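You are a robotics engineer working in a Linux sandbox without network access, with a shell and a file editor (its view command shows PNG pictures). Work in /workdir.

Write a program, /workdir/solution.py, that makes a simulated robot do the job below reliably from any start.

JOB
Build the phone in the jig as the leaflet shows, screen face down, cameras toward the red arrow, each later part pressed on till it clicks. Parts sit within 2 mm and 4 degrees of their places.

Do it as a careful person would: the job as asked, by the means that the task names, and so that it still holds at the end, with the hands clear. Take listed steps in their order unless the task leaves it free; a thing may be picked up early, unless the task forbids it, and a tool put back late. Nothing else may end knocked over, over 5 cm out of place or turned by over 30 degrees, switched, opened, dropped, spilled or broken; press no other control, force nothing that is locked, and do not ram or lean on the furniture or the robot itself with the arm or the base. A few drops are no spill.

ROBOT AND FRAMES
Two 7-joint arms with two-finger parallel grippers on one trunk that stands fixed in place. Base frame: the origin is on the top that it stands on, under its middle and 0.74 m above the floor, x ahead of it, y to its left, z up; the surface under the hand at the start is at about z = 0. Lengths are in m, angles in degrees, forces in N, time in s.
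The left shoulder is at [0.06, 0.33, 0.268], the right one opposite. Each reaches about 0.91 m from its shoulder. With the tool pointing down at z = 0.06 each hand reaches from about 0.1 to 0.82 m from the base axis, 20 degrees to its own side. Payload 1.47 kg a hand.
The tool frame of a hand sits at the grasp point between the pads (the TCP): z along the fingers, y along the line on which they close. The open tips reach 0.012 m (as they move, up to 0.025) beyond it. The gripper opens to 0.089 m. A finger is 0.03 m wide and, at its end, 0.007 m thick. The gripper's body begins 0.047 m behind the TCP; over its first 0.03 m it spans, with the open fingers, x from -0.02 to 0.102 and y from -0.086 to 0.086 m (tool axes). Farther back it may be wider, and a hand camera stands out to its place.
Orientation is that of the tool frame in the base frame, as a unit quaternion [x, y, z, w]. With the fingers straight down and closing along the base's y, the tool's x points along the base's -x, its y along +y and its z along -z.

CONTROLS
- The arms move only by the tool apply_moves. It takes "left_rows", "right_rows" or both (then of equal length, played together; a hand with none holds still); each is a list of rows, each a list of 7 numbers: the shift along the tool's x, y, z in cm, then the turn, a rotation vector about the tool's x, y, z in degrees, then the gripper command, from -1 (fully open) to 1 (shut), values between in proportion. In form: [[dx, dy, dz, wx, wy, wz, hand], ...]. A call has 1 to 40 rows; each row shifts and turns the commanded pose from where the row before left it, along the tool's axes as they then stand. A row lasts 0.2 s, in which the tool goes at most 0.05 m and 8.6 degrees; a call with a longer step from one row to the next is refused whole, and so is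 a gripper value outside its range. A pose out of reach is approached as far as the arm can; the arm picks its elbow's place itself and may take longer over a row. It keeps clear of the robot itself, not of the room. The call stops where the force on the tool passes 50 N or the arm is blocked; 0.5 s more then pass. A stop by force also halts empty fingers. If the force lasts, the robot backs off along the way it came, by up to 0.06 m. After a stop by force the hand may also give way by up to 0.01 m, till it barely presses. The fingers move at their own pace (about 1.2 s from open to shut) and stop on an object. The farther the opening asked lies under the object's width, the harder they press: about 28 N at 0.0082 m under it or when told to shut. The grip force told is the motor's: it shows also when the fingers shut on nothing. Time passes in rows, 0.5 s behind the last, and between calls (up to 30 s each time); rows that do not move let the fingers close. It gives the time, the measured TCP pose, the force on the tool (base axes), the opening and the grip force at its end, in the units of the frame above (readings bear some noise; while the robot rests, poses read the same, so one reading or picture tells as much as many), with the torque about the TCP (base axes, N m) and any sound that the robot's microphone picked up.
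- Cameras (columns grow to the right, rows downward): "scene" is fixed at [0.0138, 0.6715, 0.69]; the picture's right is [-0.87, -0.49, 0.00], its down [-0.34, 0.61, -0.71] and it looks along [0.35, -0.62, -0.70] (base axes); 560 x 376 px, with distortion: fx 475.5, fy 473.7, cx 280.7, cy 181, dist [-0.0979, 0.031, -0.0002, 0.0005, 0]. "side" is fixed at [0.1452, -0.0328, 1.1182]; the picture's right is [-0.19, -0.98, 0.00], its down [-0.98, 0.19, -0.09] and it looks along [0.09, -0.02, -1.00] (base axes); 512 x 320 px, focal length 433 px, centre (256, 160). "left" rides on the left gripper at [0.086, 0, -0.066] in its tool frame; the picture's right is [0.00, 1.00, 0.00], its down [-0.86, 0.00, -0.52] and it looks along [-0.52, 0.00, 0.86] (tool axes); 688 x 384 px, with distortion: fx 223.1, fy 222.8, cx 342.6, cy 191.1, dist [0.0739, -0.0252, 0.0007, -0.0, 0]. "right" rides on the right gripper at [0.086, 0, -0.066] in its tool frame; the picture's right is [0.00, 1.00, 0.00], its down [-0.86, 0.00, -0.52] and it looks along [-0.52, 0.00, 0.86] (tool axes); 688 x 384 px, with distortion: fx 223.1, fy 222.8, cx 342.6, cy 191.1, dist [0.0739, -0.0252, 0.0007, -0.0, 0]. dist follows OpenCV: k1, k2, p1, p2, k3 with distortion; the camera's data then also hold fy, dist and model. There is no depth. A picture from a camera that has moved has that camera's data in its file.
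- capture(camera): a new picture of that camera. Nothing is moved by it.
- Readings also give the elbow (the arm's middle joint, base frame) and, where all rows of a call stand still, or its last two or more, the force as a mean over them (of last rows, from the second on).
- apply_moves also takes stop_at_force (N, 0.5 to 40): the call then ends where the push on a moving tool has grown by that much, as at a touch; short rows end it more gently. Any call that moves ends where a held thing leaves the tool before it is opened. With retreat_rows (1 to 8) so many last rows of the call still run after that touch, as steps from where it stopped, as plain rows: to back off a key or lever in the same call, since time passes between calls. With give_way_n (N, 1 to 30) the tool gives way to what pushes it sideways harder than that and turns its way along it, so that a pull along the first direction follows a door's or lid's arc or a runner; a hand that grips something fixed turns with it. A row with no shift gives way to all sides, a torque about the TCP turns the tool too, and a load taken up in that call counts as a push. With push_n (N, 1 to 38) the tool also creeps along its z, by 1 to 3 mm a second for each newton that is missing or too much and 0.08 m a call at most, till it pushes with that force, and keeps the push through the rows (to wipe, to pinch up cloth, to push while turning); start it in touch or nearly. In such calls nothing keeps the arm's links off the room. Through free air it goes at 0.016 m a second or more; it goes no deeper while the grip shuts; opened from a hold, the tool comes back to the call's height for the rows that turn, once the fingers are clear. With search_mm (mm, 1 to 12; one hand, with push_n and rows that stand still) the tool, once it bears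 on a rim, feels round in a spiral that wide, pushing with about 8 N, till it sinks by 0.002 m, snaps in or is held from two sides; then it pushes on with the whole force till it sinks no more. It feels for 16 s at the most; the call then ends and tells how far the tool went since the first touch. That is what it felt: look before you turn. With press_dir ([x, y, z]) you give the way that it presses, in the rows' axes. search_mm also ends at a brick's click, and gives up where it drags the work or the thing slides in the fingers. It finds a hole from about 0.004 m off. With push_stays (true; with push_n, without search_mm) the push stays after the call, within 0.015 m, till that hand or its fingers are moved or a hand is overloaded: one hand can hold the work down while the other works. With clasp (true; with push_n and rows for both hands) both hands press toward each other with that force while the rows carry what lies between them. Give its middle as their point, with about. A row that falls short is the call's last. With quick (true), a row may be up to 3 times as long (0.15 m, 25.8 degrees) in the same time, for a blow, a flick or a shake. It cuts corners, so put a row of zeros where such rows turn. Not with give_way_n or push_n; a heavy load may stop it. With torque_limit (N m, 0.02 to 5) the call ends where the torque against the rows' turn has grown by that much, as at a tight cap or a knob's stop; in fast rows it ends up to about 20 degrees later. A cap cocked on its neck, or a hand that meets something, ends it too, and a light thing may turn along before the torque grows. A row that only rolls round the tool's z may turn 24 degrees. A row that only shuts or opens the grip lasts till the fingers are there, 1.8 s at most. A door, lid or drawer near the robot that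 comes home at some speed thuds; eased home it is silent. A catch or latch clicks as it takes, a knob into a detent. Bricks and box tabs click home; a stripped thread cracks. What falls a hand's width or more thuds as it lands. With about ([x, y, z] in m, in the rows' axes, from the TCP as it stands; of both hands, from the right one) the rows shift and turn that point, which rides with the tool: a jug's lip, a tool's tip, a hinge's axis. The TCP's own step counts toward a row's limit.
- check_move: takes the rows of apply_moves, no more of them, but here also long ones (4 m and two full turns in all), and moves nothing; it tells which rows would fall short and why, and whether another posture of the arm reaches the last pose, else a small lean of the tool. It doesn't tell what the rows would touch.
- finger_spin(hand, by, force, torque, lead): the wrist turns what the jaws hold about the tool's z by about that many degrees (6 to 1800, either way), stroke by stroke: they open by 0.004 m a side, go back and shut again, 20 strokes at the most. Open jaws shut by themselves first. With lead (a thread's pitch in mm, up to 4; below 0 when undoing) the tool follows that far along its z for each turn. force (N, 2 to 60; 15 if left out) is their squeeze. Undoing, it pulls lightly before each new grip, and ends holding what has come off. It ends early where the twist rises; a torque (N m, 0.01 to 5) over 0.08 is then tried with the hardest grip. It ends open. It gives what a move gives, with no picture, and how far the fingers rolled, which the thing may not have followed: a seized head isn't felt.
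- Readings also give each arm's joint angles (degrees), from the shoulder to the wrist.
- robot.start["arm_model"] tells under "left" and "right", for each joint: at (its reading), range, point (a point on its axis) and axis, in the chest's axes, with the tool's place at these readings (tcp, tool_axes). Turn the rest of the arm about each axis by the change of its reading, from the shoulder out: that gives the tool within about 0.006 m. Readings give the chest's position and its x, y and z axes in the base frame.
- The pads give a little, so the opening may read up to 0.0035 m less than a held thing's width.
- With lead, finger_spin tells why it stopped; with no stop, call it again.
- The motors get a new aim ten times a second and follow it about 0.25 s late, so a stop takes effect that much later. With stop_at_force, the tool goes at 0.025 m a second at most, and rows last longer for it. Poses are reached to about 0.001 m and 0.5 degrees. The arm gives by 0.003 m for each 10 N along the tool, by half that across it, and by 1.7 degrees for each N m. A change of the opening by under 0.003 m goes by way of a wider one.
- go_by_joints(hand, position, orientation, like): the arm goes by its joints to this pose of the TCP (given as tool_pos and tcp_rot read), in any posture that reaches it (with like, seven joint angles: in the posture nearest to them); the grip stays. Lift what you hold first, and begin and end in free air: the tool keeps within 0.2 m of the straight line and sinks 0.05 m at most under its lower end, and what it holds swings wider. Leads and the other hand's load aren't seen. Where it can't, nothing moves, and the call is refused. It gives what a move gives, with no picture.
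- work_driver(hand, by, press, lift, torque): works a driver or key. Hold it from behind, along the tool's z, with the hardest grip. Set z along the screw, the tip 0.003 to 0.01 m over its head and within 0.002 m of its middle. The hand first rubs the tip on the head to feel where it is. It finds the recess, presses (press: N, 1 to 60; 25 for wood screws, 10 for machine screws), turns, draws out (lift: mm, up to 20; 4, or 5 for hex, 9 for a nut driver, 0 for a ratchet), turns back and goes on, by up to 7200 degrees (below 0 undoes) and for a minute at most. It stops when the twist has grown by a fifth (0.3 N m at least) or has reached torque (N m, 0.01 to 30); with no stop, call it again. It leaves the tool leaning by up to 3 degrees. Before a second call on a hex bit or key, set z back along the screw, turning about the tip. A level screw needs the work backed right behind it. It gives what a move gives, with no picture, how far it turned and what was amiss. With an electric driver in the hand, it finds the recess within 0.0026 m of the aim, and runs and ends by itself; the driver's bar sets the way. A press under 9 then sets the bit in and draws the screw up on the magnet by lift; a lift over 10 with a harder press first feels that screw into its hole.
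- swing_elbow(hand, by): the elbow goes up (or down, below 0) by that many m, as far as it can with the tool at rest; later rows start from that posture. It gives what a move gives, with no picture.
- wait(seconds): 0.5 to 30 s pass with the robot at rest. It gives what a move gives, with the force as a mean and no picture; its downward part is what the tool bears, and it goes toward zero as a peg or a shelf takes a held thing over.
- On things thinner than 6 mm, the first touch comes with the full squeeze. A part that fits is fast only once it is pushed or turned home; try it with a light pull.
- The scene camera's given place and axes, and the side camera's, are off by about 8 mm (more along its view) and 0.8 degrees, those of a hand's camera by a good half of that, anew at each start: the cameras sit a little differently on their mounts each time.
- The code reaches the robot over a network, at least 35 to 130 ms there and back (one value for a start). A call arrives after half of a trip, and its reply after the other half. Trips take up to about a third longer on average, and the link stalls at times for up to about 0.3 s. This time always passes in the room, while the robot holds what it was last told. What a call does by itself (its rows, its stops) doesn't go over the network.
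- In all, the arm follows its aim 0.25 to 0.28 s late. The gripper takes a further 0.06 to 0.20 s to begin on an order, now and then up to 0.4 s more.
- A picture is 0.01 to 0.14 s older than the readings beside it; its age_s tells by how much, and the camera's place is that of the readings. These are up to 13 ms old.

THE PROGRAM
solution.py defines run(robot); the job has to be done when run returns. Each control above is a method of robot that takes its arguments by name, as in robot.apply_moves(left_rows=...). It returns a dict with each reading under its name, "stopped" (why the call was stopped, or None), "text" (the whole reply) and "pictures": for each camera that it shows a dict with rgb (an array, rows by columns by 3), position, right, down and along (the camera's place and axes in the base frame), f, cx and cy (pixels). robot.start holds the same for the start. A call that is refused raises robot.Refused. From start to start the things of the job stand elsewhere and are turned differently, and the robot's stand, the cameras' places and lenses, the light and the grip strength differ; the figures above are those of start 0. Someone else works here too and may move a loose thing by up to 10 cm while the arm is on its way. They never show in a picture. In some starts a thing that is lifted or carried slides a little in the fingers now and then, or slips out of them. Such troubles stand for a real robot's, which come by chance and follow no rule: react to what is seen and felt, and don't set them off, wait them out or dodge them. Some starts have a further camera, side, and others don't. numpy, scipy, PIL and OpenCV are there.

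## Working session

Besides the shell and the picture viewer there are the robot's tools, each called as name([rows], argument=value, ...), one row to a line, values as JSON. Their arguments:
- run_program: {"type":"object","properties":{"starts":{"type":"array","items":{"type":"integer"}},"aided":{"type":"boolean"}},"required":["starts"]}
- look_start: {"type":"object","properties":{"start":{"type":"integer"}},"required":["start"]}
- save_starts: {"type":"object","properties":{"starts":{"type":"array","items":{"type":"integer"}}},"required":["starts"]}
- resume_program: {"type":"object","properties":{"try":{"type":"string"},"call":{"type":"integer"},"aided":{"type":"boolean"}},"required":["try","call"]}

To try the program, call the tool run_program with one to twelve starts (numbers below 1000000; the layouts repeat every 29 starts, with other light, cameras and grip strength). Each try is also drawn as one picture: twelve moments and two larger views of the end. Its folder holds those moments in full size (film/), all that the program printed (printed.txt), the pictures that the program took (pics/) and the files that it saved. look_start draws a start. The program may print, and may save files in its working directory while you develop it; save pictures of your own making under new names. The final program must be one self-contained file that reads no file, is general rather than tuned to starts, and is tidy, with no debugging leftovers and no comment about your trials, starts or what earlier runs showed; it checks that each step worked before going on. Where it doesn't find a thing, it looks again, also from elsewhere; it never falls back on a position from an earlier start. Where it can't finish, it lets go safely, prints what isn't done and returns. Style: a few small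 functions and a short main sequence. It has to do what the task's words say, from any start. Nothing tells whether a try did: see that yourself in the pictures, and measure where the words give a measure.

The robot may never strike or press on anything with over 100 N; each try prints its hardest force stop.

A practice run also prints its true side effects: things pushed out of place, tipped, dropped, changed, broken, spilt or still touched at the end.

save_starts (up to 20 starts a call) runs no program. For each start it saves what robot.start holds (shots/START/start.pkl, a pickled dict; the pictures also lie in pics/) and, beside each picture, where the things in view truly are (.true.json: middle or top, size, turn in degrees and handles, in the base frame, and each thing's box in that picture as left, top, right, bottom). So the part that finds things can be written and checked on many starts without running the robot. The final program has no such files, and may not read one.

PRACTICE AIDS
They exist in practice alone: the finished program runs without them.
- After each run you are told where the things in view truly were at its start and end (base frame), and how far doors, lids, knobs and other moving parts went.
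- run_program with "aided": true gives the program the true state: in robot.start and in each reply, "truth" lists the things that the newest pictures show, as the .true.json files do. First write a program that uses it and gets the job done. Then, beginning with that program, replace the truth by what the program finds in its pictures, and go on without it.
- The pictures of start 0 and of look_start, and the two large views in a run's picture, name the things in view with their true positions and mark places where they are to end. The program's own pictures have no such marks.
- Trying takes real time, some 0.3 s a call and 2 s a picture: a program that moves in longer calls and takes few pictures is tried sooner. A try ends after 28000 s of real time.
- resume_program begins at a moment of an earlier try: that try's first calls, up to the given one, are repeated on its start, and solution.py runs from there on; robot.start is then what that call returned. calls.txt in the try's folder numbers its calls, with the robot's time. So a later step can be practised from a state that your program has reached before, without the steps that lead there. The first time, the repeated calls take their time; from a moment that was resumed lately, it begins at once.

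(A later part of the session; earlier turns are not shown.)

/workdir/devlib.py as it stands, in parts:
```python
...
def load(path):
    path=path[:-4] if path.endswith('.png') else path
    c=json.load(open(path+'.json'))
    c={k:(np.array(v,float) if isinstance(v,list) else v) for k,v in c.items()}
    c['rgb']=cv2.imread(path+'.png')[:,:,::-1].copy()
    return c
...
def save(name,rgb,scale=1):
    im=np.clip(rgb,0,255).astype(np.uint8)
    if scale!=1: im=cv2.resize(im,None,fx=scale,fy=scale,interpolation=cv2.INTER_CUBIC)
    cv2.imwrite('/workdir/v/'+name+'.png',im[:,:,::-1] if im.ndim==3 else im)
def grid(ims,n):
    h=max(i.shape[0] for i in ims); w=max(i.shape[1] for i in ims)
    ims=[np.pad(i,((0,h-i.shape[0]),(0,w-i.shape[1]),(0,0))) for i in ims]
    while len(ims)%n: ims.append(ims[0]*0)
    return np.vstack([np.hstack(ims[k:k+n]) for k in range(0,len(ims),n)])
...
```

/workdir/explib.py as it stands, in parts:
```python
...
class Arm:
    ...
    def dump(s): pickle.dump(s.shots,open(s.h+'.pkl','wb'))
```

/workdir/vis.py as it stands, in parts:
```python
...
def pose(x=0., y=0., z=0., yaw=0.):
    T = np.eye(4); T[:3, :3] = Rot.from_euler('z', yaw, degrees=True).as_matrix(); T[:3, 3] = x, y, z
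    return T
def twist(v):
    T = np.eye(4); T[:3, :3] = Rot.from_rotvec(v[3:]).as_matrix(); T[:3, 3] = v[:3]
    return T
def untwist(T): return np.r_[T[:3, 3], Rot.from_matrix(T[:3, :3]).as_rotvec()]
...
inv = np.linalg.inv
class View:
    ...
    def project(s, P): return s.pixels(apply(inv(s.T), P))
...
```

```bash
cd /workdir; cat > xl.py <<'E'
import numpy as np, time, os, sys, pickle, re
from vis import *
np.set_printoptions(suppress=True,linewidth=200,precision=2)
NOM=np.eye(4); NOM[:3,:3]=Rot.from_rotvec(np.radians([-24.42,-24.40,87.55])).as_matrix(); NOM[:3,3]=86.4,0,-66.3
FLIP=twist([0,0,0,0,np.pi,0])
def tip(w): return 25.5-55+np.sqrt(55**2-(w/2-9)**2)
def tool(x,y,z,yaw,pitch=0): return pose(x,y,z,yaw)@twist([0,0,0,0,np.radians(180-pitch),0])
def up(T,dz): return pose(0,0,dz)@T
class Arm:
    def __init__(s,robot,h,bias=(0,0,0)):
        s.robot,s.h=robot,h; s.bias=np.array(bias,float); s.read(robot.start); s.aim=s.T.copy(); s.shots=[]; s.g=1-s.w/44.4 if s.f<5 else 1.; s.g=float(np.clip(s.g,-1,1))
    def read(s,r):
        s.T=np.eye(4); s.T[:3,:3]=Rot.from_quat(r[s.h+'_tcp_rot']).as_matrix(); s.T[:3,3]=np.array(r[s.h+'_tool_pos'])*1000+s.bias
        s.r=r; s.w=r[s.h+'_grip_width']*1000; s.f=r[s.h+'_gripper_force']; s.F=np.array(r[s.h+'_force'])
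    def rows(s,B,step=45,turn=8):
        A=s.aim; w=Rot.from_matrix(A[:3,:3].T@B[:3,:3]).as_rotvec(); d=B[:3,3]-A[:3,3]
        n=int(max(1,np.ceil(np.linalg.norm(d)/step),np.ceil(np.degrees(np.linalg.norm(w))/turn)))
        s.aim=B.copy()
        return [[float(v) for v in [*((A[:3,:3]@Rot.from_rotvec(w*i/n).as_matrix()).T@d/n/10),*np.degrees(w/n),s.g]] for i in range(n)]
    def call(s,rows,tag='',quiet=False,**k):
        while len(rows)>40:
            s.robot.apply_moves(**{s.h+'_rows':rows[:40]}); rows=rows[40:]
        r=s.robot.apply_moves(**{s.h+'_rows':rows},**k); s.read(r)
        e=s.T[:3,3]-s.aim[:3,3]
        if not quiet: print(tag,'at',s.T[:3,3],'e',e,'F',s.F,'M',r[s.h+'_torque'],'w %.1f f %.0f'%(s.w,s.f),r['stopped'] or '',[l for l in r['text'].split('\n') if not re.match('(left|right)(_| joints allow)|chest|time',l)] or '')
        if r['stopped']: s.aim[2,3]=s.T[2,3]
        return r
    def go(s,*Ts,step=45,tail=0,**k):
        return s.call(sum([s.rows(T,step) for T in Ts],[])+[[0,0,0,0,0,0,s.g]]*tail,**k)
    def grip(s,w,**k):
        s.g=float(np.clip(1-w/44.4,-1,1)); return s.call([[0,0,0,0,0,0,s.g]]*2,**k)
    def shot(s,tag=''):
        c=s.robot.capture(camera=s.h)['pictures'][s.h]; c.update(Tread=s.T.copy(),tag=tag,hand=s.h,width=s.w); s.shots.append(c)
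        pickle.dump(s.shots,open(s.h+'.pkl','wb')); return c
E
cat > solution.py <<'E'
import sys; sys.path.insert(0,'/workdir')
from xl import *
def run(robot):
    J,X=pickle.load(open('/workdir/cal13.pkl','rb')); print(untwist(J))
    A=Arm(robot,'right',(0.14,-0.32,-0.9)); O=Arm(robot,'left'); O.go(tool(360,500,330,20),quiet=True)
    def pick(P,w,ztip,yaw=0):
        G=P@tool(0,0,ztip+tip(w),yaw); A.g=float(1-(w+12)/44.4)
        A.go(up(G,60),up(G,25),quiet=True); A.shot('pre'); A.go(G,step=10,tail=2,tag='down'); A.grip(0,tag='shut'); A.shot('shut'); A.go(up(G,40),step=15,tag='lift'); A.shot('held'); return inv(P)@G
    def place(P,G,w,forces):
        T=P@G; A.go(up(T,40),up(T,4),tail=2,tag='over'); A.shot('over')
        A.go(up(T,-2),step=1,stop_at_force=3,tag='touch'); print('want',T[:3,3]); A.shot('touch')
        for f in forces: A.call([[0,0,0,0,0,0,A.g]]*6,push_n=f,tag='push%d'%f)
        A.aim[2,3]=A.T[2,3]; A.grip(w+8,tag='open'); A.go(up(T,40),step=15,tag='off'); A.shot('done')
    A.go(tool(300,-200,150,-83),quiet=True)
    G=pick(pose(269,-166,13,-83)@pose(.55,-.1),58,0.5); place(J@pose(0,0,14),G,58,[5])
    G=pick(pose(358,-155,13,-83),55,0.2); place(J@pose(0,0,16.6),G,55,[4,8,12,16,22,30])
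    A.go(J@tool(25,0,70,0),quiet=True); A.shot('end')
E
```

```text
(no output)
```

run_program(starts=[13])

```text
start 13: the program ran to its end; ended at 47 s after 39 calls; force stops 0; side effects: none; picture: runs/008_start13/film.png
truly, at the start (base frame, m): touch screen middle [0.269, -0.166, 0.014], turned -83.0 degrees; phone chassis middle [0.358, -0.155, 0.015], turned -83.0 degrees; headphone socket middle [0.286, 0.309, 0.016], turned -89.0 degrees; earpiece middle [0.216, -0.02, 0.002], turned 91.0 degrees; port board middle [0.344, 0.195, 0.015], turned -89.0 degrees; loudspeaker middle [0.379, -0.023, 0.002], turned -110.0 degrees; mainboard middle [0.283, -0.282, 0.015], turned -83.0 degrees; wide camera middle [0.125, 0.233, 0.002], turned 162.0 degrees; zoom camera middle [0.316, 0.14, 0.002], turned -94.0 degrees; chip shield middle [0.4, 0.196, 0.015], turned -89.0 degrees; card reader middle [0.454, 0.313, 0.015], turned -89.0 degrees; pouch battery middle [0.372, -0.271, 0.016], turned -83.0 degrees; board cover middle [0.607, -0.27, 0.004], turned -177.0 degrees; speaker cover middle [0.25, 0.067, 0.006], turned -46.0 degrees; back shell middle [0.437, 0.098, 0.006], turned -21.0 degrees; camera bezel middle [0.455, 0.255, 0.015], turned -89.0 degrees
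truly, at the end (base frame, m): touch screen middle [0.266, -0.165, 0.014], turned -83.0 degrees; phone chassis middle [0.299, 0.022, 0.019], turned -90.0 degrees; headphone socket middle [0.286, 0.309, 0.016], turned -89.0 degrees; earpiece middle [0.216, -0.02, 0.002], turned 91.0 degrees; port board middle [0.344, 0.195, 0.015], turned -89.0 degrees; loudspeaker middle [0.379, -0.023, 0.002], turned -110.0 degrees; vibration motor middle [0.14, 0.048, 0.002], turned 66.0 degrees; mainboard middle [0.283, -0.282, 0.015], turned -83.0 degrees; wide camera middle [0.125, 0.233, 0.002], turned 162.0 degrees; zoom camera middle [0.316, 0.14, 0.002], turned -94.0 degrees; chip shield middle [0.4, 0.196, 0.015], turned -89.0 degrees; card reader middle [0.454, 0.313, 0.015], turned -89.0 degrees; pouch battery middle [0.372, -0.271, 0.016], turned -83.0 degrees; board cover middle [0.607, -0.27, 0.004], turned -177.0 degrees; speaker cover middle [0.25, 0.067, 0.006], turned -46.0 degrees; back shell middle [0.437, 0.098, 0.006], turned -21.0 degrees
3.27] F [-0.6 -0.1 -0.4] M [-0.03, 0.02, -0.02] w 0.0 f 0 stopped in row 5 (right hand): the force on the tool changed by as much as was asked; the commanded pose now lies on the row's line, as far along as the tool got ["stopped in row 5 (right hand): the force on the tool changed by as much as was asked; the commanded pose now lies on the row's line, as far along as the tool got"]
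want [313.03  29.39  36.23]
push5 at [312.04  28.58  37.4 ] e [-0.99 -0.81 -0.1 ] F [-2.  -2.1  5.9] M [-0.11, 0.05, 0.0] w 0.0 f 1  
open at [311.64  28.78  37.1 ] e [-1.39 -0.61 -0.3 ] F [ 0.5  0.5 -0.8] M [-0.02, 0.0, 0.01] w 65.9 f 0  
off at [311.94  29.78  74.2 ] e [-1.09  0.39 -2.03] F [0.1 0.4 0.3] M [-0.01, -0.03, 0.01] w 65.9 f 0  
down at [ 357.14 -154.92   33.4 ] e [-0.86  0.08 -2.1 ] F [0.5 0.2 0. ] M [0.01, -0.03, -0.05] w 66.7 f 0  
shut at [ 357.84 -154.32   36.6 ] e [-0.16  0.68  1.1 ] F [-1.3  1.   9.7] M [-0.1, 0.03, -0.01] w 3.4 f 25  
lift at [ 358.14 -155.32   73.2 ] e [ 0.14 -0.32 -2.3 ] F [ 0.1 -1.1 -0.7] M [-0.02, 0.05, -0.02] w 3.4 f 25  
over at [311.04  28.38  43.3 ] e [-1.99 -1.01  0.2 ] F [ 1.4 -0.3  0.3] M [-0.01, 0.03, 0.03] w 3.4 f 25  
touch at [311.44  28.88  37.8 ] e [-1.59 -0.51  0.7 ] F [-0.8  0.  -0.3] M [0.03, 0.02, -0.04] w 3.4 f 26 stopped in row 6 (right hand): the force on the tool changed by as much as was asked; the commanded pose now lies on the row's line, as far along as the tool got ["stopped in row 6 (right hand): the force on the tool changed by as much as was asked; the commanded pose now lies on the row's line, as far along as the tool got"]
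want [313.03  29.39  39.1 ]
push4 at [311.54  28.98  37.7 ] e [-1.49 -0.41 -0.1 ] F [-1.3 -1.3  5.4] M [-0.15, 0.04, -0.01] w 3.4 f 25  
push8 at [311.54  28.98  37.7 ] e [-1.49 -0.41 -0.1 ] F [-1.4 -2.6  8.1] M [-0.12, 0.06, 0.01] w 3.4 f 25  
push12 at [311.54  28.98  37.7 ] e [-1.49 -0.41 -0.1 ] F [-4.2 -4.8 12.8] M [-0.2, 0.13, -0.01] w 3.4 f 25  
push16 at [311.54  28.98  37.7 ] e [-1.49 -0.41 -0.1 ] F [-3.1 -5.9 15.4] M [-0.24, 0.16, 0.0] w 3.4 f 24  
push22 at [311.54  28.98  37.7 ] e [-1.49 -0.41 -0.1 ] F [-5.7 -8.7 23.5] M [-0.25, 0.2, -0.01] w 3.4 f 25  
push30 at [311.54  29.08  37.7 ] e [-1.49 -0.31 -0.1 ] F [ -8.  -10.8  27.9] M [-0.27, 0.25, 0.01] w 3.4 f 25  
open at [311.34  28.98  37.3 ] e [-1.69 -0.41 -0.4 ] F [0.2 0.4 0.4] M [-0.01, -0.02, -0.01] w 62.7 f 0  
off at [311.34  29.18  68.4 ] e [ -1.69  -0.21 -10.7 ] F [-0.2 -0.4 -0.1] M [-0.02, -0.03, -0.03] w 62.7 f 0
```

```bash
cd /workdir; head -12 runs/008_start13/printed.txt | cut -c1-200; cat > sheet.py <<'E'
import sys,pickle,glob,devlib,cv2,numpy as np
def sheet(run,hand='right',sel=None,n=3,box=(0,0,688,384),scale=1,name='a'):
    raw=pickle.load(open(glob.glob(f'/workdir/runs/{run}*/{hand}.pkl')[0],'rb')); out=[]
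    for i,c in enumerate(raw):
        if sel is not None and i not in sel: continue
        im=np.ascontiguousarray(c['rgb'][box[1]:box[3],box[0]:box[2]][::-1,::-1]); im=cv2.resize(im,None,fx=scale,fy=scale,interpolation=cv2.INTER_CUBIC if scale>1 else cv2.INTER_AREA)
        cv2.putText(im,'%d %s'%(i,c['tag']),(5,16),0,0.5,(255,255,0),1); out.append(im)
    devlib.save(name,devlib.grid(out,n))
if __name__=='__main__': sheet(sys.argv[1],**eval('dict(%s)'%(sys.argv[2] if len(sys.argv)>2 else '')))
E
python sheet.py 008 "sel=[0,1,2,6,7,8],box=(150,100,540,384)"
```

```text
[313.03  29.39  -0.    -0.     0.    -1.57]
down at [ 269.44 -166.42   34.1 ] e [ 0.47  0.14 -1.13] F [-0.1 -0.5  0.5] M [-0.01, 0.01, 0.02] w 70.0 f 0  
shut at [ 271.14 -164.92   38.8 ] e [2.17 1.64 3.57] F [-1.  -1.  11.5] M [-0.04, 0.06, -0.03] w 0.0 f 16  
lift at [ 269.44 -166.52   47.2 ] e [  0.47   0.04 -28.03] F [-0.1 -0.2 -0.9] M [-0.02, 0.03, 0.03] w 0.0 f 1 stopped in row 3 (right hand): the held thing left the tool; the commanded pose is now the
over at [309.94  29.78  39.7 ] e [-3.09  0.39 -0.53] F [-0.3 -1.3  0.6] M [0.0, 0.01, 0.0] w 0.0 f 0  
touch at [312.04  28.58  37.5 ] e [-0.99 -0.81  3.27] F [-0.6 -0.1 -0.4] M [-0.03, 0.02, -0.02] w 0.0 f 0 stopped in row 5 (right hand): the force on the tool changed by as much as was asked; the comm
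want [313.03  29.39  36.23]
push5 at [312.04  28.58  37.4 ] e [-0.99 -0.81 -0.1 ] F [-2.  -2.1  5.9] M [-0.11, 0.05, 0.0] w 0.0 f 1  
open at [311.64  28.78  37.1 ] e [-1.39 -0.61 -0.3 ] F [ 0.5  0.5 -0.8] M [-0.02, 0.0, 0.01] w 65.9 f 0  
off at [311.94  29.78  74.2 ] e [-1.09  0.39 -2.03] F [0.1 0.4 0.3] M [-0.01, -0.03, 0.01] w 65.9 f 0  
down at [ 357.14 -154.92   33.4 ] e [-0.86  0.08 -2.1 ] F [0.5 0.2 0. ] M [0.01, -0.03, -0.05] w 66.7 f 0  
shut at [ 357.84 -154.32   36.6 ] e [-0.16  0.68  1.1 ] F [-1.3  1.   9.7] M [-0.1, 0.03, -0.01] w 3.4 f 25  
```

View /workdir/v/a.png

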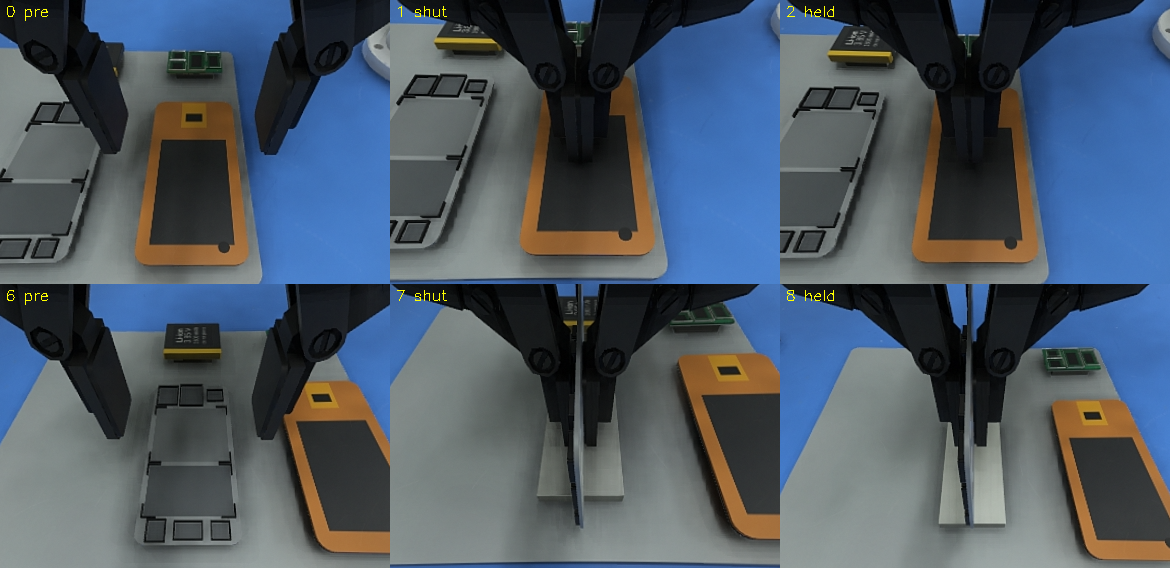

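```bash
cd /workdir; python - <<'E'
import re
s=open('xl.py').read()
s=s.replace("""r['stopped'] or '',[l for l in r['text'].split('\\n') if not re.match('(left|right)(_| joints allow)|chest|time',l)] or '')""","""'STOP' if r['stopped'] else '',[l[:170] for l in r['text'].split('\\n') if not re.match('(left|right)(_| joints allow)|chest|time',l) and 'as much as was asked' not in l] or '')""")
s=s.replace("if r['stopped']: s.aim[2,3]=s.T[2,3]","if r['stopped'] or 'push_n' in k: s.aim[2,3]=s.T[2,3]-(k.get('push_n',0)*0.36)\n        if r['stopped'] and 'as much as was asked' not in r['stopped']: s.aim=s.T.copy()")
s=s.replace("    def grip(s","""    def reach(s,T,tag='',tol=0.3,**k):
        s.go(T,tail=1,quiet=True,**k)
        for i in range(3):
            d=T[:3,3]-s.T[:3,3]
            if abs(d).max()<tol: break
            s.go(pose(*(0.8*d))@s.aim,tail=1,quiet=True)
        print(tag,'reach',i,s.T[:3,3],s.T[:3,3]-T[:3,3],np.degrees(untwist(inv(T)@s.T)[3:]),'F',s.F)
    def grip(s""")
open('xl.py','w').write(s)
E
cat > solution.py <<'E'
import sys; sys.path.insert(0,'/workdir')
from xl import *
def run(robot):
    J,X=pickle.load(open('/workdir/cal13.pkl','rb'))
    A=Arm(robot,'right'); O=Arm(robot,'left'); O.go(tool(360,500,330,20),quiet=True)
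    A.go(tool(300,-200,150,-83),quiet=True)
    def trial(P,w,ztip,sq):
        G=P@tool(0,0,ztip+tip(w),0); A.g=float(1-(w+8)/44.4)
        A.go(up(G,20),quiet=True); A.reach(G,step=10,tag='down %g %g'%(ztip,sq)); A.grip(w-sq,tag='shut'); A.go(up(A.aim,8),step=4,tag='lift'); A.shot('held %g %g'%(ztip,sq))
        ok=A.w>w-4
        if ok: A.go(up(A.aim,-7.7),step=4,quiet=True)
        A.grip(w+8,quiet=True); A.go(up(G,20),quiet=True); return ok
    for P,w in ((pose(269,-166,13,-83)@pose(.55,-.1),58),(pose(358,-155,13,-83),55)):
        for z,sq in ((-3,3),(-2,8),(-1.2,3),(-1.2,6),(-.5,3),(0.2,3),(0.8,3)):
            if not trial(P,w,z,sq): break
E
```

```text
(no output)
```

run_program(starts=[13])

```text
start 13: the program ran to its end; ended at 151 s after 152 calls; force stops 0; side effects: none; picture: runs/009_start13/film.png
truly, at the start (base frame, m): touch screen middle [0.269, -0.166, 0.014], turned -83.0 degrees; phone chassis middle [0.358, -0.155, 0.015], turned -83.0 degrees; headphone socket middle [0.286, 0.309, 0.016], turned -89.0 degrees; earpiece middle [0.216, -0.02, 0.002], turned 91.0 degrees; port board middle [0.344, 0.195, 0.015], turned -89.0 degrees; loudspeaker middle [0.379, -0.023, 0.002], turned -110.0 degrees; mainboard middle [0.283, -0.282, 0.015], turned -83.0 degrees; wide camera middle [0.125, 0.233, 0.002], turned 162.0 degrees; zoom camera middle [0.316, 0.14, 0.002], turned -94.0 degrees; chip shield middle [0.4, 0.196, 0.015], turned -89.0 degrees; card reader middle [0.454, 0.313, 0.015], turned -89.0 degrees; pouch battery middle [0.372, -0.271, 0.016], turned -83.0 degrees; board cover middle [0.607, -0.27, 0.004], turned -177.0 degrees; speaker cover middle [0.25, 0.067, 0.006], turned -46.0 degrees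; back shell middle [0.437, 0.098, 0.006], turned -21.0 degrees; camera bezel middle [0.455, 0.255, 0.015], turned -89.0 degrees
truly, at the end (base frame, m): touch screen middle [0.262, -0.169, 0.014], turned -83.0 degrees; phone chassis middle [0.359, -0.155, 0.015], turned -83.0 degrees; headphone socket middle [0.286, 0.309, 0.016], turned -89.0 degrees; earpiece middle [0.216, -0.02, 0.002], turned 91.0 degrees; port board middle [0.344, 0.195, 0.015], turned -89.0 degrees; loudspeaker middle [0.379, -0.023, 0.002], turned -110.0 degrees; mainboard middle [0.283, -0.282, 0.015], turned -83.0 degrees; wide camera middle [0.125, 0.233, 0.002], turned 162.0 degrees; zoom camera middle [0.316, 0.14, 0.002], turned -94.0 degrees; chip shield middle [0.4, 0.196, 0.015], turned -89.0 degrees; card reader middle [0.454, 0.313, 0.015], turned -89.0 degrees; pouch battery middle [0.373, -0.271, 0.016], turned -83.0 degrees; board cover middle [0.607, -0.27, 0.004], turned -177.0 degrees; speaker cover middle [0.25, 0.067, 0.006], turned -46.0 degrees; back shell middle [0.437, 0.098, 0.006], turned -21.0 degrees; camera bezel middle [0.455, 0.255, 0.015], turned -89.0 degrees
4 -0.52] F [-0.2  0.2  0. ] M [0.0, 0.04, 0.03] w 58.0 f 8  
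down 0.8 3 reach 0 [ 269.2 -166.4   35.3] [ 0.23  0.16 -0.23] [0.16 0.01 0.03] F [0.6 0.4 0.1]
shut at [ 270.  -165.9   36.8] e [1.03 0.66 1.27] F [ 0.4 -0.7  3.1] M [-0.05, 0.08, 0.02] w 55.4 f 2  
lift at [ 269.  -167.2   42.9] e [ 0.03 -0.64 -0.63] F [-0.2  0.  -0.6] M [-0.04, -0.02, -0.02] w 54.3 f 0  
down -3 3 reach 2 [ 358.3 -155.1   32.8] [ 0.3 -0.1  0.5] [-0.    0.   -0.13] F [ 0.1  0.5 -0.2]
shut at [ 358.2 -155.1   32.8] e [ 0.36 -0.1  -0.04] F [1.3 0.3 0.3] M [0.01, 0.02, 0.01] w 54.4 f 6  
lift at [ 358.  -155.3   40.8] e [ 0.16 -0.3  -0.04] F [ 0.1  0.  -0.3] M [0.01, 0.0, -0.01] w 54.4 f 6  
down -2 8 reach 2 [ 358.4 -154.4   33.9] [0.4 0.6 0.6] [0.16 0.01 0.03] F [-0.1 -0.5  0.6]
shut at [ 358.4 -154.4   34.1] e [-0.    0.44 -0.06] F [-0.1 -0.3 -0.2] M [0.02, 0.03, -0.03] w 54.5 f 28  
lift at [ 358.2 -154.7   42.2] e [-0.2   0.14  0.04] F [ 0.7 -0.2  0.2] M [0.01, -0.02, -0.03] w 54.5 f 27  
down -1.2 3 reach 2 [ 358.2 -154.5   33.7] [ 0.2  0.5 -0.4] [0.   0.   0.03] F [ 0.  -0.1 -0.1]
shut at [ 358.2 -154.5   33.7] e [ 0.04  0.26 -0.54] F [-0.5 -0.1 -0.1] M [0.0, -0.01, -0.02] w 54.8 f 8  
lift at [ 357.8 -155.    41.6] e [-0.36 -0.24 -0.64] F [ 0.2  0.6 -0.1] M [0.0, 0.0, 0.01] w 54.8 f 7  
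down -1.2 6 reach 2 [ 358.3 -154.7   34.1] [0.3 0.3 0. ] [0.   0.   0.03] F [-0.4  0.   0.3]
shut at [ 358.6 -154.4   35.9] e [1.08 1.32 1.82] F [-1.3  0.9  6.9] M [0.0, -0.08, -0.02] w 52.1 f 11  
lift at [ 357.2 -154.6   42.7] e [-0.32  1.12  0.62] F [0.3 0.  0.5] M [0.01, 0.02, 0.06] w 52.4 f 11  
down -0.5 3 reach 2 [ 357.5 -154.6   34.4] [-0.5  0.4 -0.4] [0.16 0.01 0.11] F [ 0.2  0.  -0.2]
shut at [ 357.8 -154.5   34.7] e [-0.36 -0.3  -0.72] F [0.1 0.  0.8] M [0.0, -0.03, 0.02] w 52.1 f 0  
lift at [ 358.3 -154.9   43.2] e [ 0.14 -0.7  -0.22] F [0.7 0.3 0.2] M [-0.02, 0.0, -0.02] w 51.7 f 0  
down 0.2 3 reach 2 [ 358.9 -155.    36. ] [0.9 0.  0.5] [0.   0.   0.11] F [0.4 0.3 0.3]
shut at [ 359.  -154.8   36.5] e [-0.12  0.28 -0.26] F [0.  1.  2.5] M [0.06, -0.05, 0.05] w 52.2 f 1  
lift at [ 358.3 -155.    44.1] e [-0.82  0.08 -0.66] F [ 1.2  1.  -0.9] M [0.01, 0.0, 0.01] w 52.1 f 0  
down 0.8 3 reach 2 [ 357.6 -153.6   35.5] [-0.4  1.4 -0.6] [0.   0.   0.11] F [ 0.1 -0.1  0.1]
shut at [ 357.8 -153.6   35.7] e [-0.36  1.08 -0.78] F [0.5 0.1 1. ] M [0.02, -0.07, 0.01] w 52.1 f 0  
lift at [ 358.  -153.9   43.8] e [-0.16  0.78 -0.68] F [-0.1  0.3 -0.2] M [-0.01, -0.01, 0.01] w 52.1 f 0
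```

```bash
cd /workdir; head -19 runs/009_start13/printed.txt | cut -c1-200; python sheet.py 009 "box=(200,130,490,330),n=5"
```

```text
down -3 3 reach 2 [ 269.2 -166.8   31.7] [ 0.23 -0.24 -0.03] [ 0.09 -0.08 -0.13] F [0.3 0.5 1. ]
shut at [ 269.2 -166.7   31.8] e [-0.2   0.91 -0.31] F [ 0.1  0.6 -0.2] M [0.0, 0.0, -0.01] w 58.1 f 8  
lift at [ 268.8 -167.7   39.9] e [-0.6  -0.09 -0.21] F [ 0.5  0.5 -0.7] M [0.04, -0.03, -0.01] w 58.1 f 8  
down -2 8 reach 2 [ 268.8 -166.2   33.1] [-0.17  0.36  0.37] [ 0.09 -0.08 -0.13] F [ 0.6  0.2 -0.8]
shut at [ 268.8 -167.4   33.1] e [ 0.23 -0.54  0.36] F [ 0.6 -0.4 -0.2] M [0.0, 0.01, 0.0] w 58.0 f 27  
lift at [ 268.3 -166.3   40.6] e [-0.27  0.56 -0.14] F [ 0.1  0.2 -0.4] M [0.01, 0.03, 0.0] w 58.0 f 27  
down -1.2 3 reach 2 [ 268.6 -165.8   33.2] [-0.37  0.76 -0.33] [ 0.09 -0.08 -0.13] F [ 0.4  0.4 -0.2]
shut at [ 268.6 -165.8   33.2] e [-0.37  0.82  0.06] F [-1.  -0.4  0. ] M [-0.03, -0.07, 0.03] w 58.1 f 8  
lift at [ 268.3 -166.3   41.2] e [-0.67  0.32  0.06] F [-0.2 -0.6  0.1] M [0.0, 0.03, -0.02] w 58.1 f 8  
down -1.2 6 reach 2 [ 269.2 -166.9   33.3] [ 0.23 -0.34 -0.23] [ 0.16  0.01 -0.13] F [-0.5 -0.7  0.1]
shut at [ 269.2 -166.8   33.3] e [ 0.31 -0.02 -0.96] F [0.2 0.  0.9] M [-0.01, 0.0, 0.0] w 58.2 f 16  
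lift at [ 268.5 -166.    42.4] e [-0.39  0.78  0.14] F [-0.6  0.3 -0.3] M [0.04, -0.01, -0.01] w 58.2 f 16  
down -0.5 3 reach 2 [ 268.4 -166.8   34.6] [-0.57 -0.24  0.37] [0.16 0.01 0.03] F [ 0.7 -0.3  0.5]
shut at [ 268.4 -166.8   34.7] e [-0.65 -0.1   0.62] F [-0.4 -0.4  0.1] M [-0.01, 0.03, 0.01] w 57.8 f 7  
lift at [ 269.1 -166.8   41.9] e [ 0.05 -0.1  -0.18] F [ 0.2 -0.7 -0.1] M [-0.01, -0.02, -0.01] w 57.8 f 8  
down 0.2 3 reach 2 [ 269.4 -166.9   34.7] [ 0.43 -0.34 -0.23] [ 0.09 -0.08  0.03] F [ 1.1 -0.1 -0.7]
shut at [ 269.4 -166.9   34.7] e [ 0.35 -0.44  0.48] F [-0.2  0.7  0.3] M [0.02, 0.0, 0.04] w 58.0 f 8  
lift at [ 269.  -166.9   41.7] e [-0.05 -0.44 -0.52] F [-0.2  0.2  0. ] M [0.0, 0.04, 0.03] w 58.0 f 8  
down 0.8 3 reach 0 [ 269.2 -166.4   35.3] [ 0.23  0.16 -0.23] [0.16 0.01 0.03] F [0.6 0.4 0.1]
```

View /workdir/v/a.png

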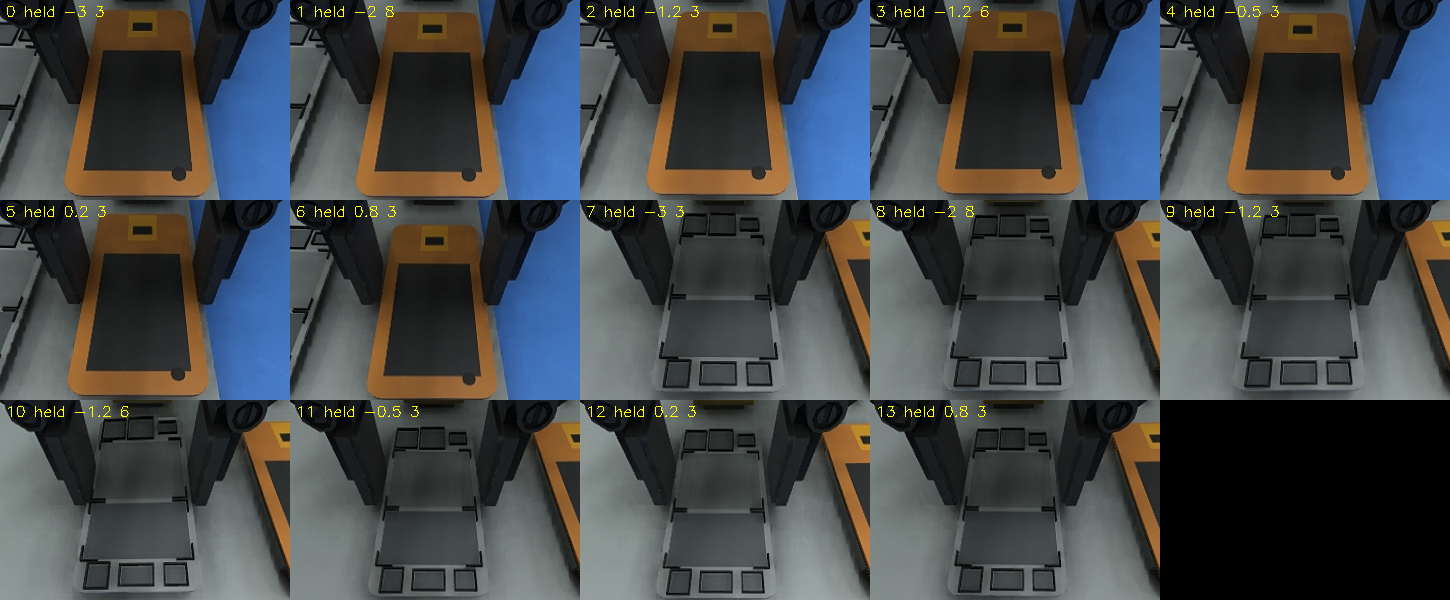

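```bash
cd /workdir; python - <<'E'
import pickle,glob,devlib,cv2,numpy as np
from xl import *
raw=pickle.load(open('runs/008_start13/right.pkl','rb')); J,X=pickle.load(open('cal13.pkl','rb'))
out=[]
for i in (0,3,5):
    c=raw[i]; v=View(c); v.T=NOM@X
    # plane x=15 in the tool frame
    ys=np.linspace(-1,1,400)*20+c['width']/2*(i!=3); zs=np.linspace(-5,35,400); Y,Z=np.meshgrid(ys,zs)
    uv=v.project(np.stack([Y*0+15,Y,Z],-1)).astype(np.float32)
    im=cv2.remap(v.rgb,uv[...,0],uv[...,1],cv2.INTER_CUBIC); im=(255*(im/255.)**0.45).astype(np.uint8)
    for z in range(0,35,5): cv2.line(im,(0,(z+5)*10),(10,(z+5)*10),(255,255,0)); cv2.putText(im,str(z),(12,(z+5)*10+4),0,.4,(255,255,0))
    t=int((tip(c['width'])+5)*10); cv2.line(im,(150,t),(200,t),(255,0,0))
    out.append(im); print(c['width'],tip(c['width']))
devlib.save('a',np.hstack(out))
E
grep -n "touch\|tip" runs/006_start0/solution.py | head; grep -v "^left_\|^right_\|^chest\|^time" runs/006_start0/printed.txt | grep -i "stopped in" | cut -c1-130 | head -20
```

```text
70.0 18.966483264210538
0.0 24.758639865002145
65.9 20.01158955234623
left go [0.4   0.05  0.015] err [-0.3 -1.6 15.6] [-0.11  0.    0.23] stopped in row 1 (left hand): the force on the tool changed b
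left go [0.4   0.05  0.015] err [ 0.3 -0.3 15.8] [-0.11  0.    0.23] stopped in row 1 (left hand): the force on the tool changed b
left go [0.4   0.05  0.015] err [ 0.6 -1.1 15.7] [-0.   -0.11 -0.34] stopped in row 1 (left hand): the force on the tool changed b
left go [0.4  0.05 0.  ] err [-0.1  0.  31.4] [0.23 0.34 0.23] stopped in row 3 (left hand): the force on the tool changed by as m
left go [0.4  0.05 0.  ] err [ 0.6 -0.8 31.3] [-0.46 -0.23  0.11] stopped in row 2 (left hand): the force on the tool changed by a
left go [0.4  0.05 0.  ] err [ 0.7 -0.4 24.9] [ 0.23  0.   -0.34] stopped in row 6 (left hand): the force on the tool changed by a
left go [0.4  0.05 0.  ] err [-0.4 -0.6 23.7] [-0.23  0.23  0.11] stopped in row 6 (left hand): the force on the tool changed by a
left go [0.4  0.05 0.  ] err [ 0.2 -0.3 19.5] [ 0.11 -0.23  0.23] stopped in row 9 (left hand): the force on the tool changed by a
left go [0.4  0.05 0.  ] err [-0.5 -0.7 12.3] [-0.34  0.   -0.11] stopped in row 12 (left hand): the force on the tool changed by 
```

View /workdir/v/a.png

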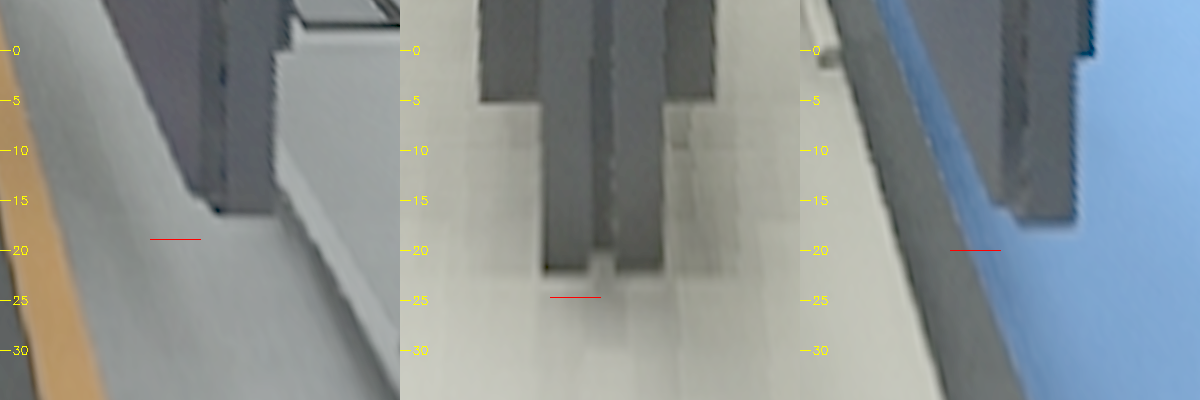

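```bash
cd /workdir; cat >> xl.py <<'E'
def pick(A,P,w,ztip,yaw=0,sq=5,dx=0,tag='',clear=8):
    G=P@pose(0,0,0,yaw)@tool(dx,0,ztip+tip(w),0); A.g=float(1-(w+clear)/44.4)
    A.go(up(A.aim,max(0,80-A.aim[2,3])),up(G,80-G[2,3]),up(G,15),quiet=True); A.go(G,step=8,tail=1,quiet=True); A.grip(w-sq,tag=tag+' shut'); G=A.T.copy(); A.go(up(A.aim,10),step=8,quiet=True); A.go(up(A.aim,25),quiet=True); A.shot(tag+' held'); return inv(P)@G
def place(A,P,G,w,forces=(),tag='',opening=4):
    T=P@G; A.go(up(T,80-T[2,3]),up(T,6),tail=2,quiet=True); A.shot(tag+' over')
    A.go(up(T,-2),step=2,stop_at_force=2.5,tag=tag+' touch'); print('   off',A.T[:3,3]-T[:3,3])
    for f in forces: A.call([[0,0,0,0,0,0,A.g]]*5,push_n=f,tag='push%d'%f)
    if forces: A.go(up(A.aim,A.T[2,3]-A.aim[2,3]),quiet=True)
    A.grip(w+opening,tag='open'); A.go(up(T,25),step=15,quiet=True); A.shot(tag+' let go')
def press(A,P,forces,yaw=0,w=0,tag=''):
    T=P@tool(0,0,tip(w),yaw); A.grip(w,quiet=True); A.go(up(T,25),up(T,5),quiet=True)
    A.go(up(T,-3),step=2,stop_at_force=2.5,tag=tag+' touch'); print('   off',A.T[:3,3]-T[:3,3])
    for f in forces:
        r=A.call([[0,0,0,0,0,0,A.g]]*5,push_n=f,tag='push%d'%f)
        if 'click' in r['text']: break
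    A.go(up(T,25),step=15,quiet=True); A.grip(70,quiet=True); A.shot(tag+' pressed')
E
cat > solution.py <<'E'
import sys; sys.path.insert(0,'/workdir')
from xl import *
def run(robot):
    J,X=pickle.load(open('/workdir/cal13.pkl','rb'))
    A=Arm(robot,'right'); O=Arm(robot,'left'); O.go(tool(360,560,400,20),quiet=True)
    A.go(tool(300,-200,150,-83),quiet=True)
    G=pick(A,pose(269,-166,13,-83)@pose(.55,-.1),58,-1.3,tag='screen'); place(A,J@pose(0,0,14),G,58,tag='screen')
    G=pick(A,pose(358,-155,13,-83),55,-2.6,tag='chassis'); place(A,J@pose(0,0,16.6),G,55,tag='chassis')
    press(A,J@pose(5,0,18),[4,8,12,16,22,30])
E
```

```text
(no output)
```

run_program(starts=[13])

```text
start 13: the program ran to its end; ended at 46 s after 38 calls; force stops 0; side effects: none; picture: runs/010_start13/film.png
truly, at the start (base frame, m): touch screen middle [0.269, -0.166, 0.014], turned -83.0 degrees; phone chassis middle [0.358, -0.155, 0.015], turned -83.0 degrees; headphone socket middle [0.286, 0.309, 0.016], turned -89.0 degrees; earpiece middle [0.216, -0.02, 0.002], turned 91.0 degrees; port board middle [0.344, 0.195, 0.015], turned -89.0 degrees; loudspeaker middle [0.379, -0.023, 0.002], turned -110.0 degrees; mainboard middle [0.283, -0.282, 0.015], turned -83.0 degrees; wide camera middle [0.125, 0.233, 0.002], turned 162.0 degrees; zoom camera middle [0.316, 0.14, 0.002], turned -94.0 degrees; chip shield middle [0.4, 0.196, 0.015], turned -89.0 degrees; card reader middle [0.454, 0.313, 0.015], turned -89.0 degrees; pouch battery middle [0.372, -0.271, 0.016], turned -83.0 degrees; board cover middle [0.607, -0.27, 0.004], turned -177.0 degrees; speaker cover middle [0.25, 0.067, 0.006], turned -46.0 degrees; back shell middle [0.437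, 0.098, 0.006], turned -21.0 degrees; camera bezel middle [0.455, 0.255, 0.015], turned -89.0 degrees
truly, at the end (base frame, m): touch screen middle [0.313, 0.03, 0.015], turned -90.0 degrees; phone chassis middle [0.313, 0.03, 0.018], turned -90.0 degrees; headphone socket middle [0.286, 0.309, 0.016], turned -89.0 degrees; earpiece middle [0.216, -0.02, 0.002], turned 91.0 degrees; port board middle [0.344, 0.195, 0.015], turned -89.0 degrees; loudspeaker middle [0.379, -0.023, 0.002], turned -110.0 degrees; vibration motor middle [0.14, 0.048, 0.002], turned 66.0 degrees; mainboard middle [0.283, -0.282, 0.015], turned -83.0 degrees; wide camera middle [0.125, 0.233, 0.002], turned 162.0 degrees; zoom camera middle [0.316, 0.14, 0.002], turned -94.0 degrees; chip shield middle [0.4, 0.196, 0.015], turned -89.0 degrees; card reader middle [0.454, 0.313, 0.015], turned -89.0 degrees; pouch battery middle [0.373, -0.271, 0.016], turned -83.0 degrees; board cover middle [0.607, -0.27, 0.004], turned -177.0 degrees; speaker cover middle [0.25, 0.067, 0.006], turned -46.0 degrees; back shell middle [0.437, 0.098, 0.006], turned -21.0 degrees
screen shut at [ 269.  -166.2   33.2] e [ 0.03  0.36 -0.23] F [-0.1 -0.1  0.5] M [0.0, -0.01, 0.01] w 58.2 f 17  
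screen touch at [313.3  30.1  36.8] e [0.19 0.36 4.6 ] F [-0.1  0.  -0.9] M [-0.02, -0.02, -0.01] w 58.2 f 16 STOP 
   off [0.19 0.36 2.6 ]
open at [313.3  30.1  36.8] e [0.19 0.36 0.  ] F [-0.1 -0.1  0.4] M [-0.01, 0.02, 0.01] w 62.4 f 0  
chassis shut at [ 358.6 -154.8   31.5] e [ 0.6  0.2 -1.2] F [0.5 0.6 0.4] M [-0.02, -0.02, -0.01] w 54.7 f 14  
chassis touch at [313.4  29.5  38.9] e [-0.25 -0.02  5.8 ] F [-0.2 -0.5 -0.3] M [0.0, 0.0, -0.01] w 54.7 f 14 STOP 
   off [-0.25 -0.02  3.8 ]
open at [313.   29.9  38.6] e [-0.65  0.38 -0.3 ] F [ 0.4  0.5 -0.6] M [-0.03, 0.03, 0.01] w 58.9 f 0  
 touch at [312.3  25.4  43.3] e [-0.73  1.01  3.54] F [0.4 0.9 2. ] M [0.05, -0.02, 0.0] w 0.0 f 22 STOP 
   off [-0.73  1.01  0.54]
push4 at [312.2  25.4  42.1] e [-0.83  1.01 -1.2 ] F [-1.9  0.1  3.1] M [0.03, 0.03, 0.01] w 0.0 f 22  ['heard: snap']
push8 at [312.4  25.5  41.9] e [-0.63  1.11  1.24] F [-2.1 -1.   7.7] M [0.02, 0.05, 0.05] w 0.0 f 22  
push12 at [312.4  25.5  41.9] e [-0.63  1.11  2.88] F [-3.  -3.3 11.8] M [-0.06, 0.07, 0.03] w 0.0 f 22  
push16 at [312.4  25.6  41.8] e [-0.63  1.21  4.22] F [-4.6 -4.2 14.4] M [-0.07, 0.1, 0.01] w 0.0 f 22  
push22 at [312.4  25.6  41.7] e [-0.63  1.21  5.66] F [-5.9 -7.  22.2] M [-0.1, 0.16, 0.02] w 0.0 f 22  
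push30 at [312.4  25.6  41.6] e [-0.63  1.21  7.82] F [ -8.3 -10.9  31.4] M [-0.17, 0.19, 0.03] w 0.0 f 22
```

```bash
cd /workdir; sed -i "s/if 'click' in r\['text'\]: break/if 'heard' in r['text']: break/" xl.py
cat > solution.py <<'E'
import sys; sys.path.insert(0,'/workdir')
from xl import *
def run(robot):
    J,X=pickle.load(open('/workdir/cal13.pkl','rb'))
    A=Arm(robot,'right'); A.grip(88,quiet=True)
    for x,y,yaw,pitch in ((50,0,0,0),(110,0,0,-15),(0,50,90,0),(-50,0,179,0),(-110,0,179,-15),(0,50,90,0),(50,0,0,0)):
        if y: y=-y*1.0; yaw=-90; 
        A.go(J@tool(x,y if not y else -30,62,-yaw if yaw==179 else yaw,pitch),quiet=True); A.shot('chassis')
    # earpiece: closing along its x
    G=pick(A,pose(216,-20,0,-89),8,0.5,yaw=90,tag='ear',sq=4); place(A,J@pose(-52.8,0,17.7),G,8,[3,6],tag='ear',opening=3)
    press(A,J@pose(-52.8,0,21.7),[4,8,12,16],yaw=90)
    G=pick(A,pose(379,-23,0,-110),18,0.8,yaw=90,tag='loud',sq=4); place(A,J@pose(47.6,17.2,17.7),G,18,[],tag='loud',opening=3)
    press(A,J@pose(47.6,17.2,22.7),[4,8,12,16],yaw=90)
E
```

```text
(no output)
```

resume_program(try="010_start13", call=38)

```text
start 13: the program ran to its end; ended at 116 s after 60 calls; force stops 0; side effects: none; picture: runs/011_start13/film.png
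truly, at the start (base frame, m): touch screen middle [0.269, -0.166, 0.014], turned -83.0 degrees; phone chassis middle [0.358, -0.155, 0.015], turned -83.0 degrees; headphone socket middle [0.286, 0.309, 0.016], turned -89.0 degrees; earpiece middle [0.216, -0.02, 0.002], turned 91.0 degrees; port board middle [0.344, 0.195, 0.015], turned -89.0 degrees; loudspeaker middle [0.379, -0.023, 0.002], turned -110.0 degrees; mainboard middle [0.283, -0.282, 0.015], turned -83.0 degrees; wide camera middle [0.125, 0.233, 0.002], turned 162.0 degrees; zoom camera middle [0.316, 0.14, 0.002], turned -94.0 degrees; chip shield middle [0.4, 0.196, 0.015], turned -89.0 degrees; card reader middle [0.454, 0.313, 0.015], turned -89.0 degrees; pouch battery middle [0.372, -0.271, 0.016], turned -83.0 degrees; board cover middle [0.607, -0.27, 0.004], turned -177.0 degrees; speaker cover middle [0.25, 0.067, 0.006], turned -46.0 degrees; back shell middle [0.437, 0.098, 0.006], turned -21.0 degrees; camera bezel middle [0.455, 0.255, 0.015], turned -89.0 degrees
truly, at the end (base frame, m): touch screen middle [0.313, 0.03, 0.015], turned -90.0 degrees; phone chassis middle [0.313, 0.03, 0.018], turned -90.0 degrees; headphone socket middle [0.286, 0.309, 0.016], turned -89.0 degrees; earpiece middle [0.313, 0.083, 0.02], turned 90.0 degrees; port board middle [0.344, 0.195, 0.015], turned -89.0 degrees; loudspeaker middle [0.379, -0.023, 0.002], turned -110.0 degrees; mainboard middle [0.283, -0.282, 0.015], turned -83.0 degrees; wide camera middle [0.125, 0.233, 0.002], turned 162.0 degrees; zoom camera middle [0.316, 0.14, 0.002], turned -94.0 degrees; chip shield middle [0.4, 0.196, 0.015], turned -89.0 degrees; card reader middle [0.454, 0.313, 0.015], turned -89.0 degrees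; pouch battery middle [0.372, -0.271, 0.016], turned -83.0 degrees; board cover middle [0.607, -0.27, 0.004], turned -177.0 degrees; speaker cover middle [0.25, 0.067, 0.006], turned -46.0 degrees; back shell middle [0.437, 0.098, 0.006], turned -21.0 degrees; camera bezel middle [0.455, 0.255, 0.015], turned -89.0 degrees
ear shut at [214.7 -20.4  25.6] e [-1.3  -0.4  -0.17] F [0.2 0.  0.7] M [-0.02, 0.0, 0.01] w 7.8 f 12  
ear touch at [310.8  82.   45.1] e [-0.95  0.18  3.8 ] F [ 1.  -0.9  0.4] M [0.01, -0.02, -0.02] w 7.8 f 12 STOP 
   off [-0.95  0.18  1.8 ]
push3 at [309.9  82.2  45.1] e [-1.85  0.38  0.  ] F [-0.2  0.4  3.3] M [0.02, 0.03, 0.01] w 7.8 f 12  
push6 at [310.8  83.2  44.7] e [-0.95  1.38  0.68] F [ 0.2 -0.7  7.2] M [0.01, 0.01, 0.01] w 7.8 f 12  
open at [309.2  81.7  44.4] e [-2.55 -0.12 -0.3 ] F [ 1.  -0.3  1.8] M [0.01, -0.04, -0.03] w 11.0 f 0  
 touch at [311.8  82.6  46.8] e [-1.26  0.41  3.34] F [0.3 0.  1.4] M [0.01, -0.02, 0.01] w 0.1 f 22 STOP ['heard: snap']
   off [-1.26  0.41  0.34]
push4 at [312.   83.   46.6] e [-1.06  0.81 -0.2 ] F [-1.5 -0.3  5.2] M [-0.03, 0.01, 0.0] w 0.1 f 22  
push8 at [312.1  83.3  45.9] e [-0.96  1.11  0.74] F [-0.7 -2.3  8.3] M [-0.01, -0.03, 0.02] w 0.1 f 22  ['heard: pop']
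loud shut at [378.4 -27.8  30.8] e [-0.6 -4.8  4.5] F [ -7.1 -13.3  23.3] M [-0.49, 0.59, 0.19] w 16.6 f 8  
loud touch at [329.4 -23.5  45.2] e [-1.89 -0.57 -1.3 ] F [0.3 0.3 0.1] M [-0.02, 0.01, 0.0] w 14.0 f 0  
   off [-1.89 -0.57 -3.3 ]
open at [329.5 -23.5  45.3] e [-1.79 -0.57 -1.2 ] F [ 0.2 -0.8 -0.2] M [0.01, 0.0, -0.01] w 20.7 f 0  ['heard: snap']
 touch at [328.7 -18.6  44.1] e [-1.51 -0.38 -0.36] F [0.5 0.5 0. ] M [-0.02, -0.06, 0.02] w 0.0 f 22 STOP 
   off [-1.51 -0.38 -3.36]
push4 at [328.8 -18.5  44. ] e [-1.41 -0.28 -0.1 ] F [-0.4 -0.9  3.5] M [-0.02, 0.03, 0.03] w 0.0 f 22  
push8 at [328.9 -18.4  43.9] e [-1.31 -0.18  1.34] F [-2.  -2.5  8.3] M [-0.08, 0.09, 0.04] w 0.0 f 22  
push12 at [328.9 -18.4  43.9] e [-1.31 -0.18  2.88] F [-3.8 -4.4 12.1] M [-0.09, 0.07, 0.01] w 0.0 f 22  
push16 at [328.9 -18.4  43.9] e [-1.31 -0.18  4.32] F [-3.4 -4.8 15.2] M [-0.13, 0.15, 0.04] w 0.0 f 22
```

```bash
cd /workdir; python sheet.py 011 "sel=[7,8,9,10,11,12,13,14],box=(250,170,440,300),n=4,scale=2"; python sheet.py 011 "sel=[0,1,3,4],box=(150,0,540,300),n=4,name='b'"
```

```text
(no output)
```

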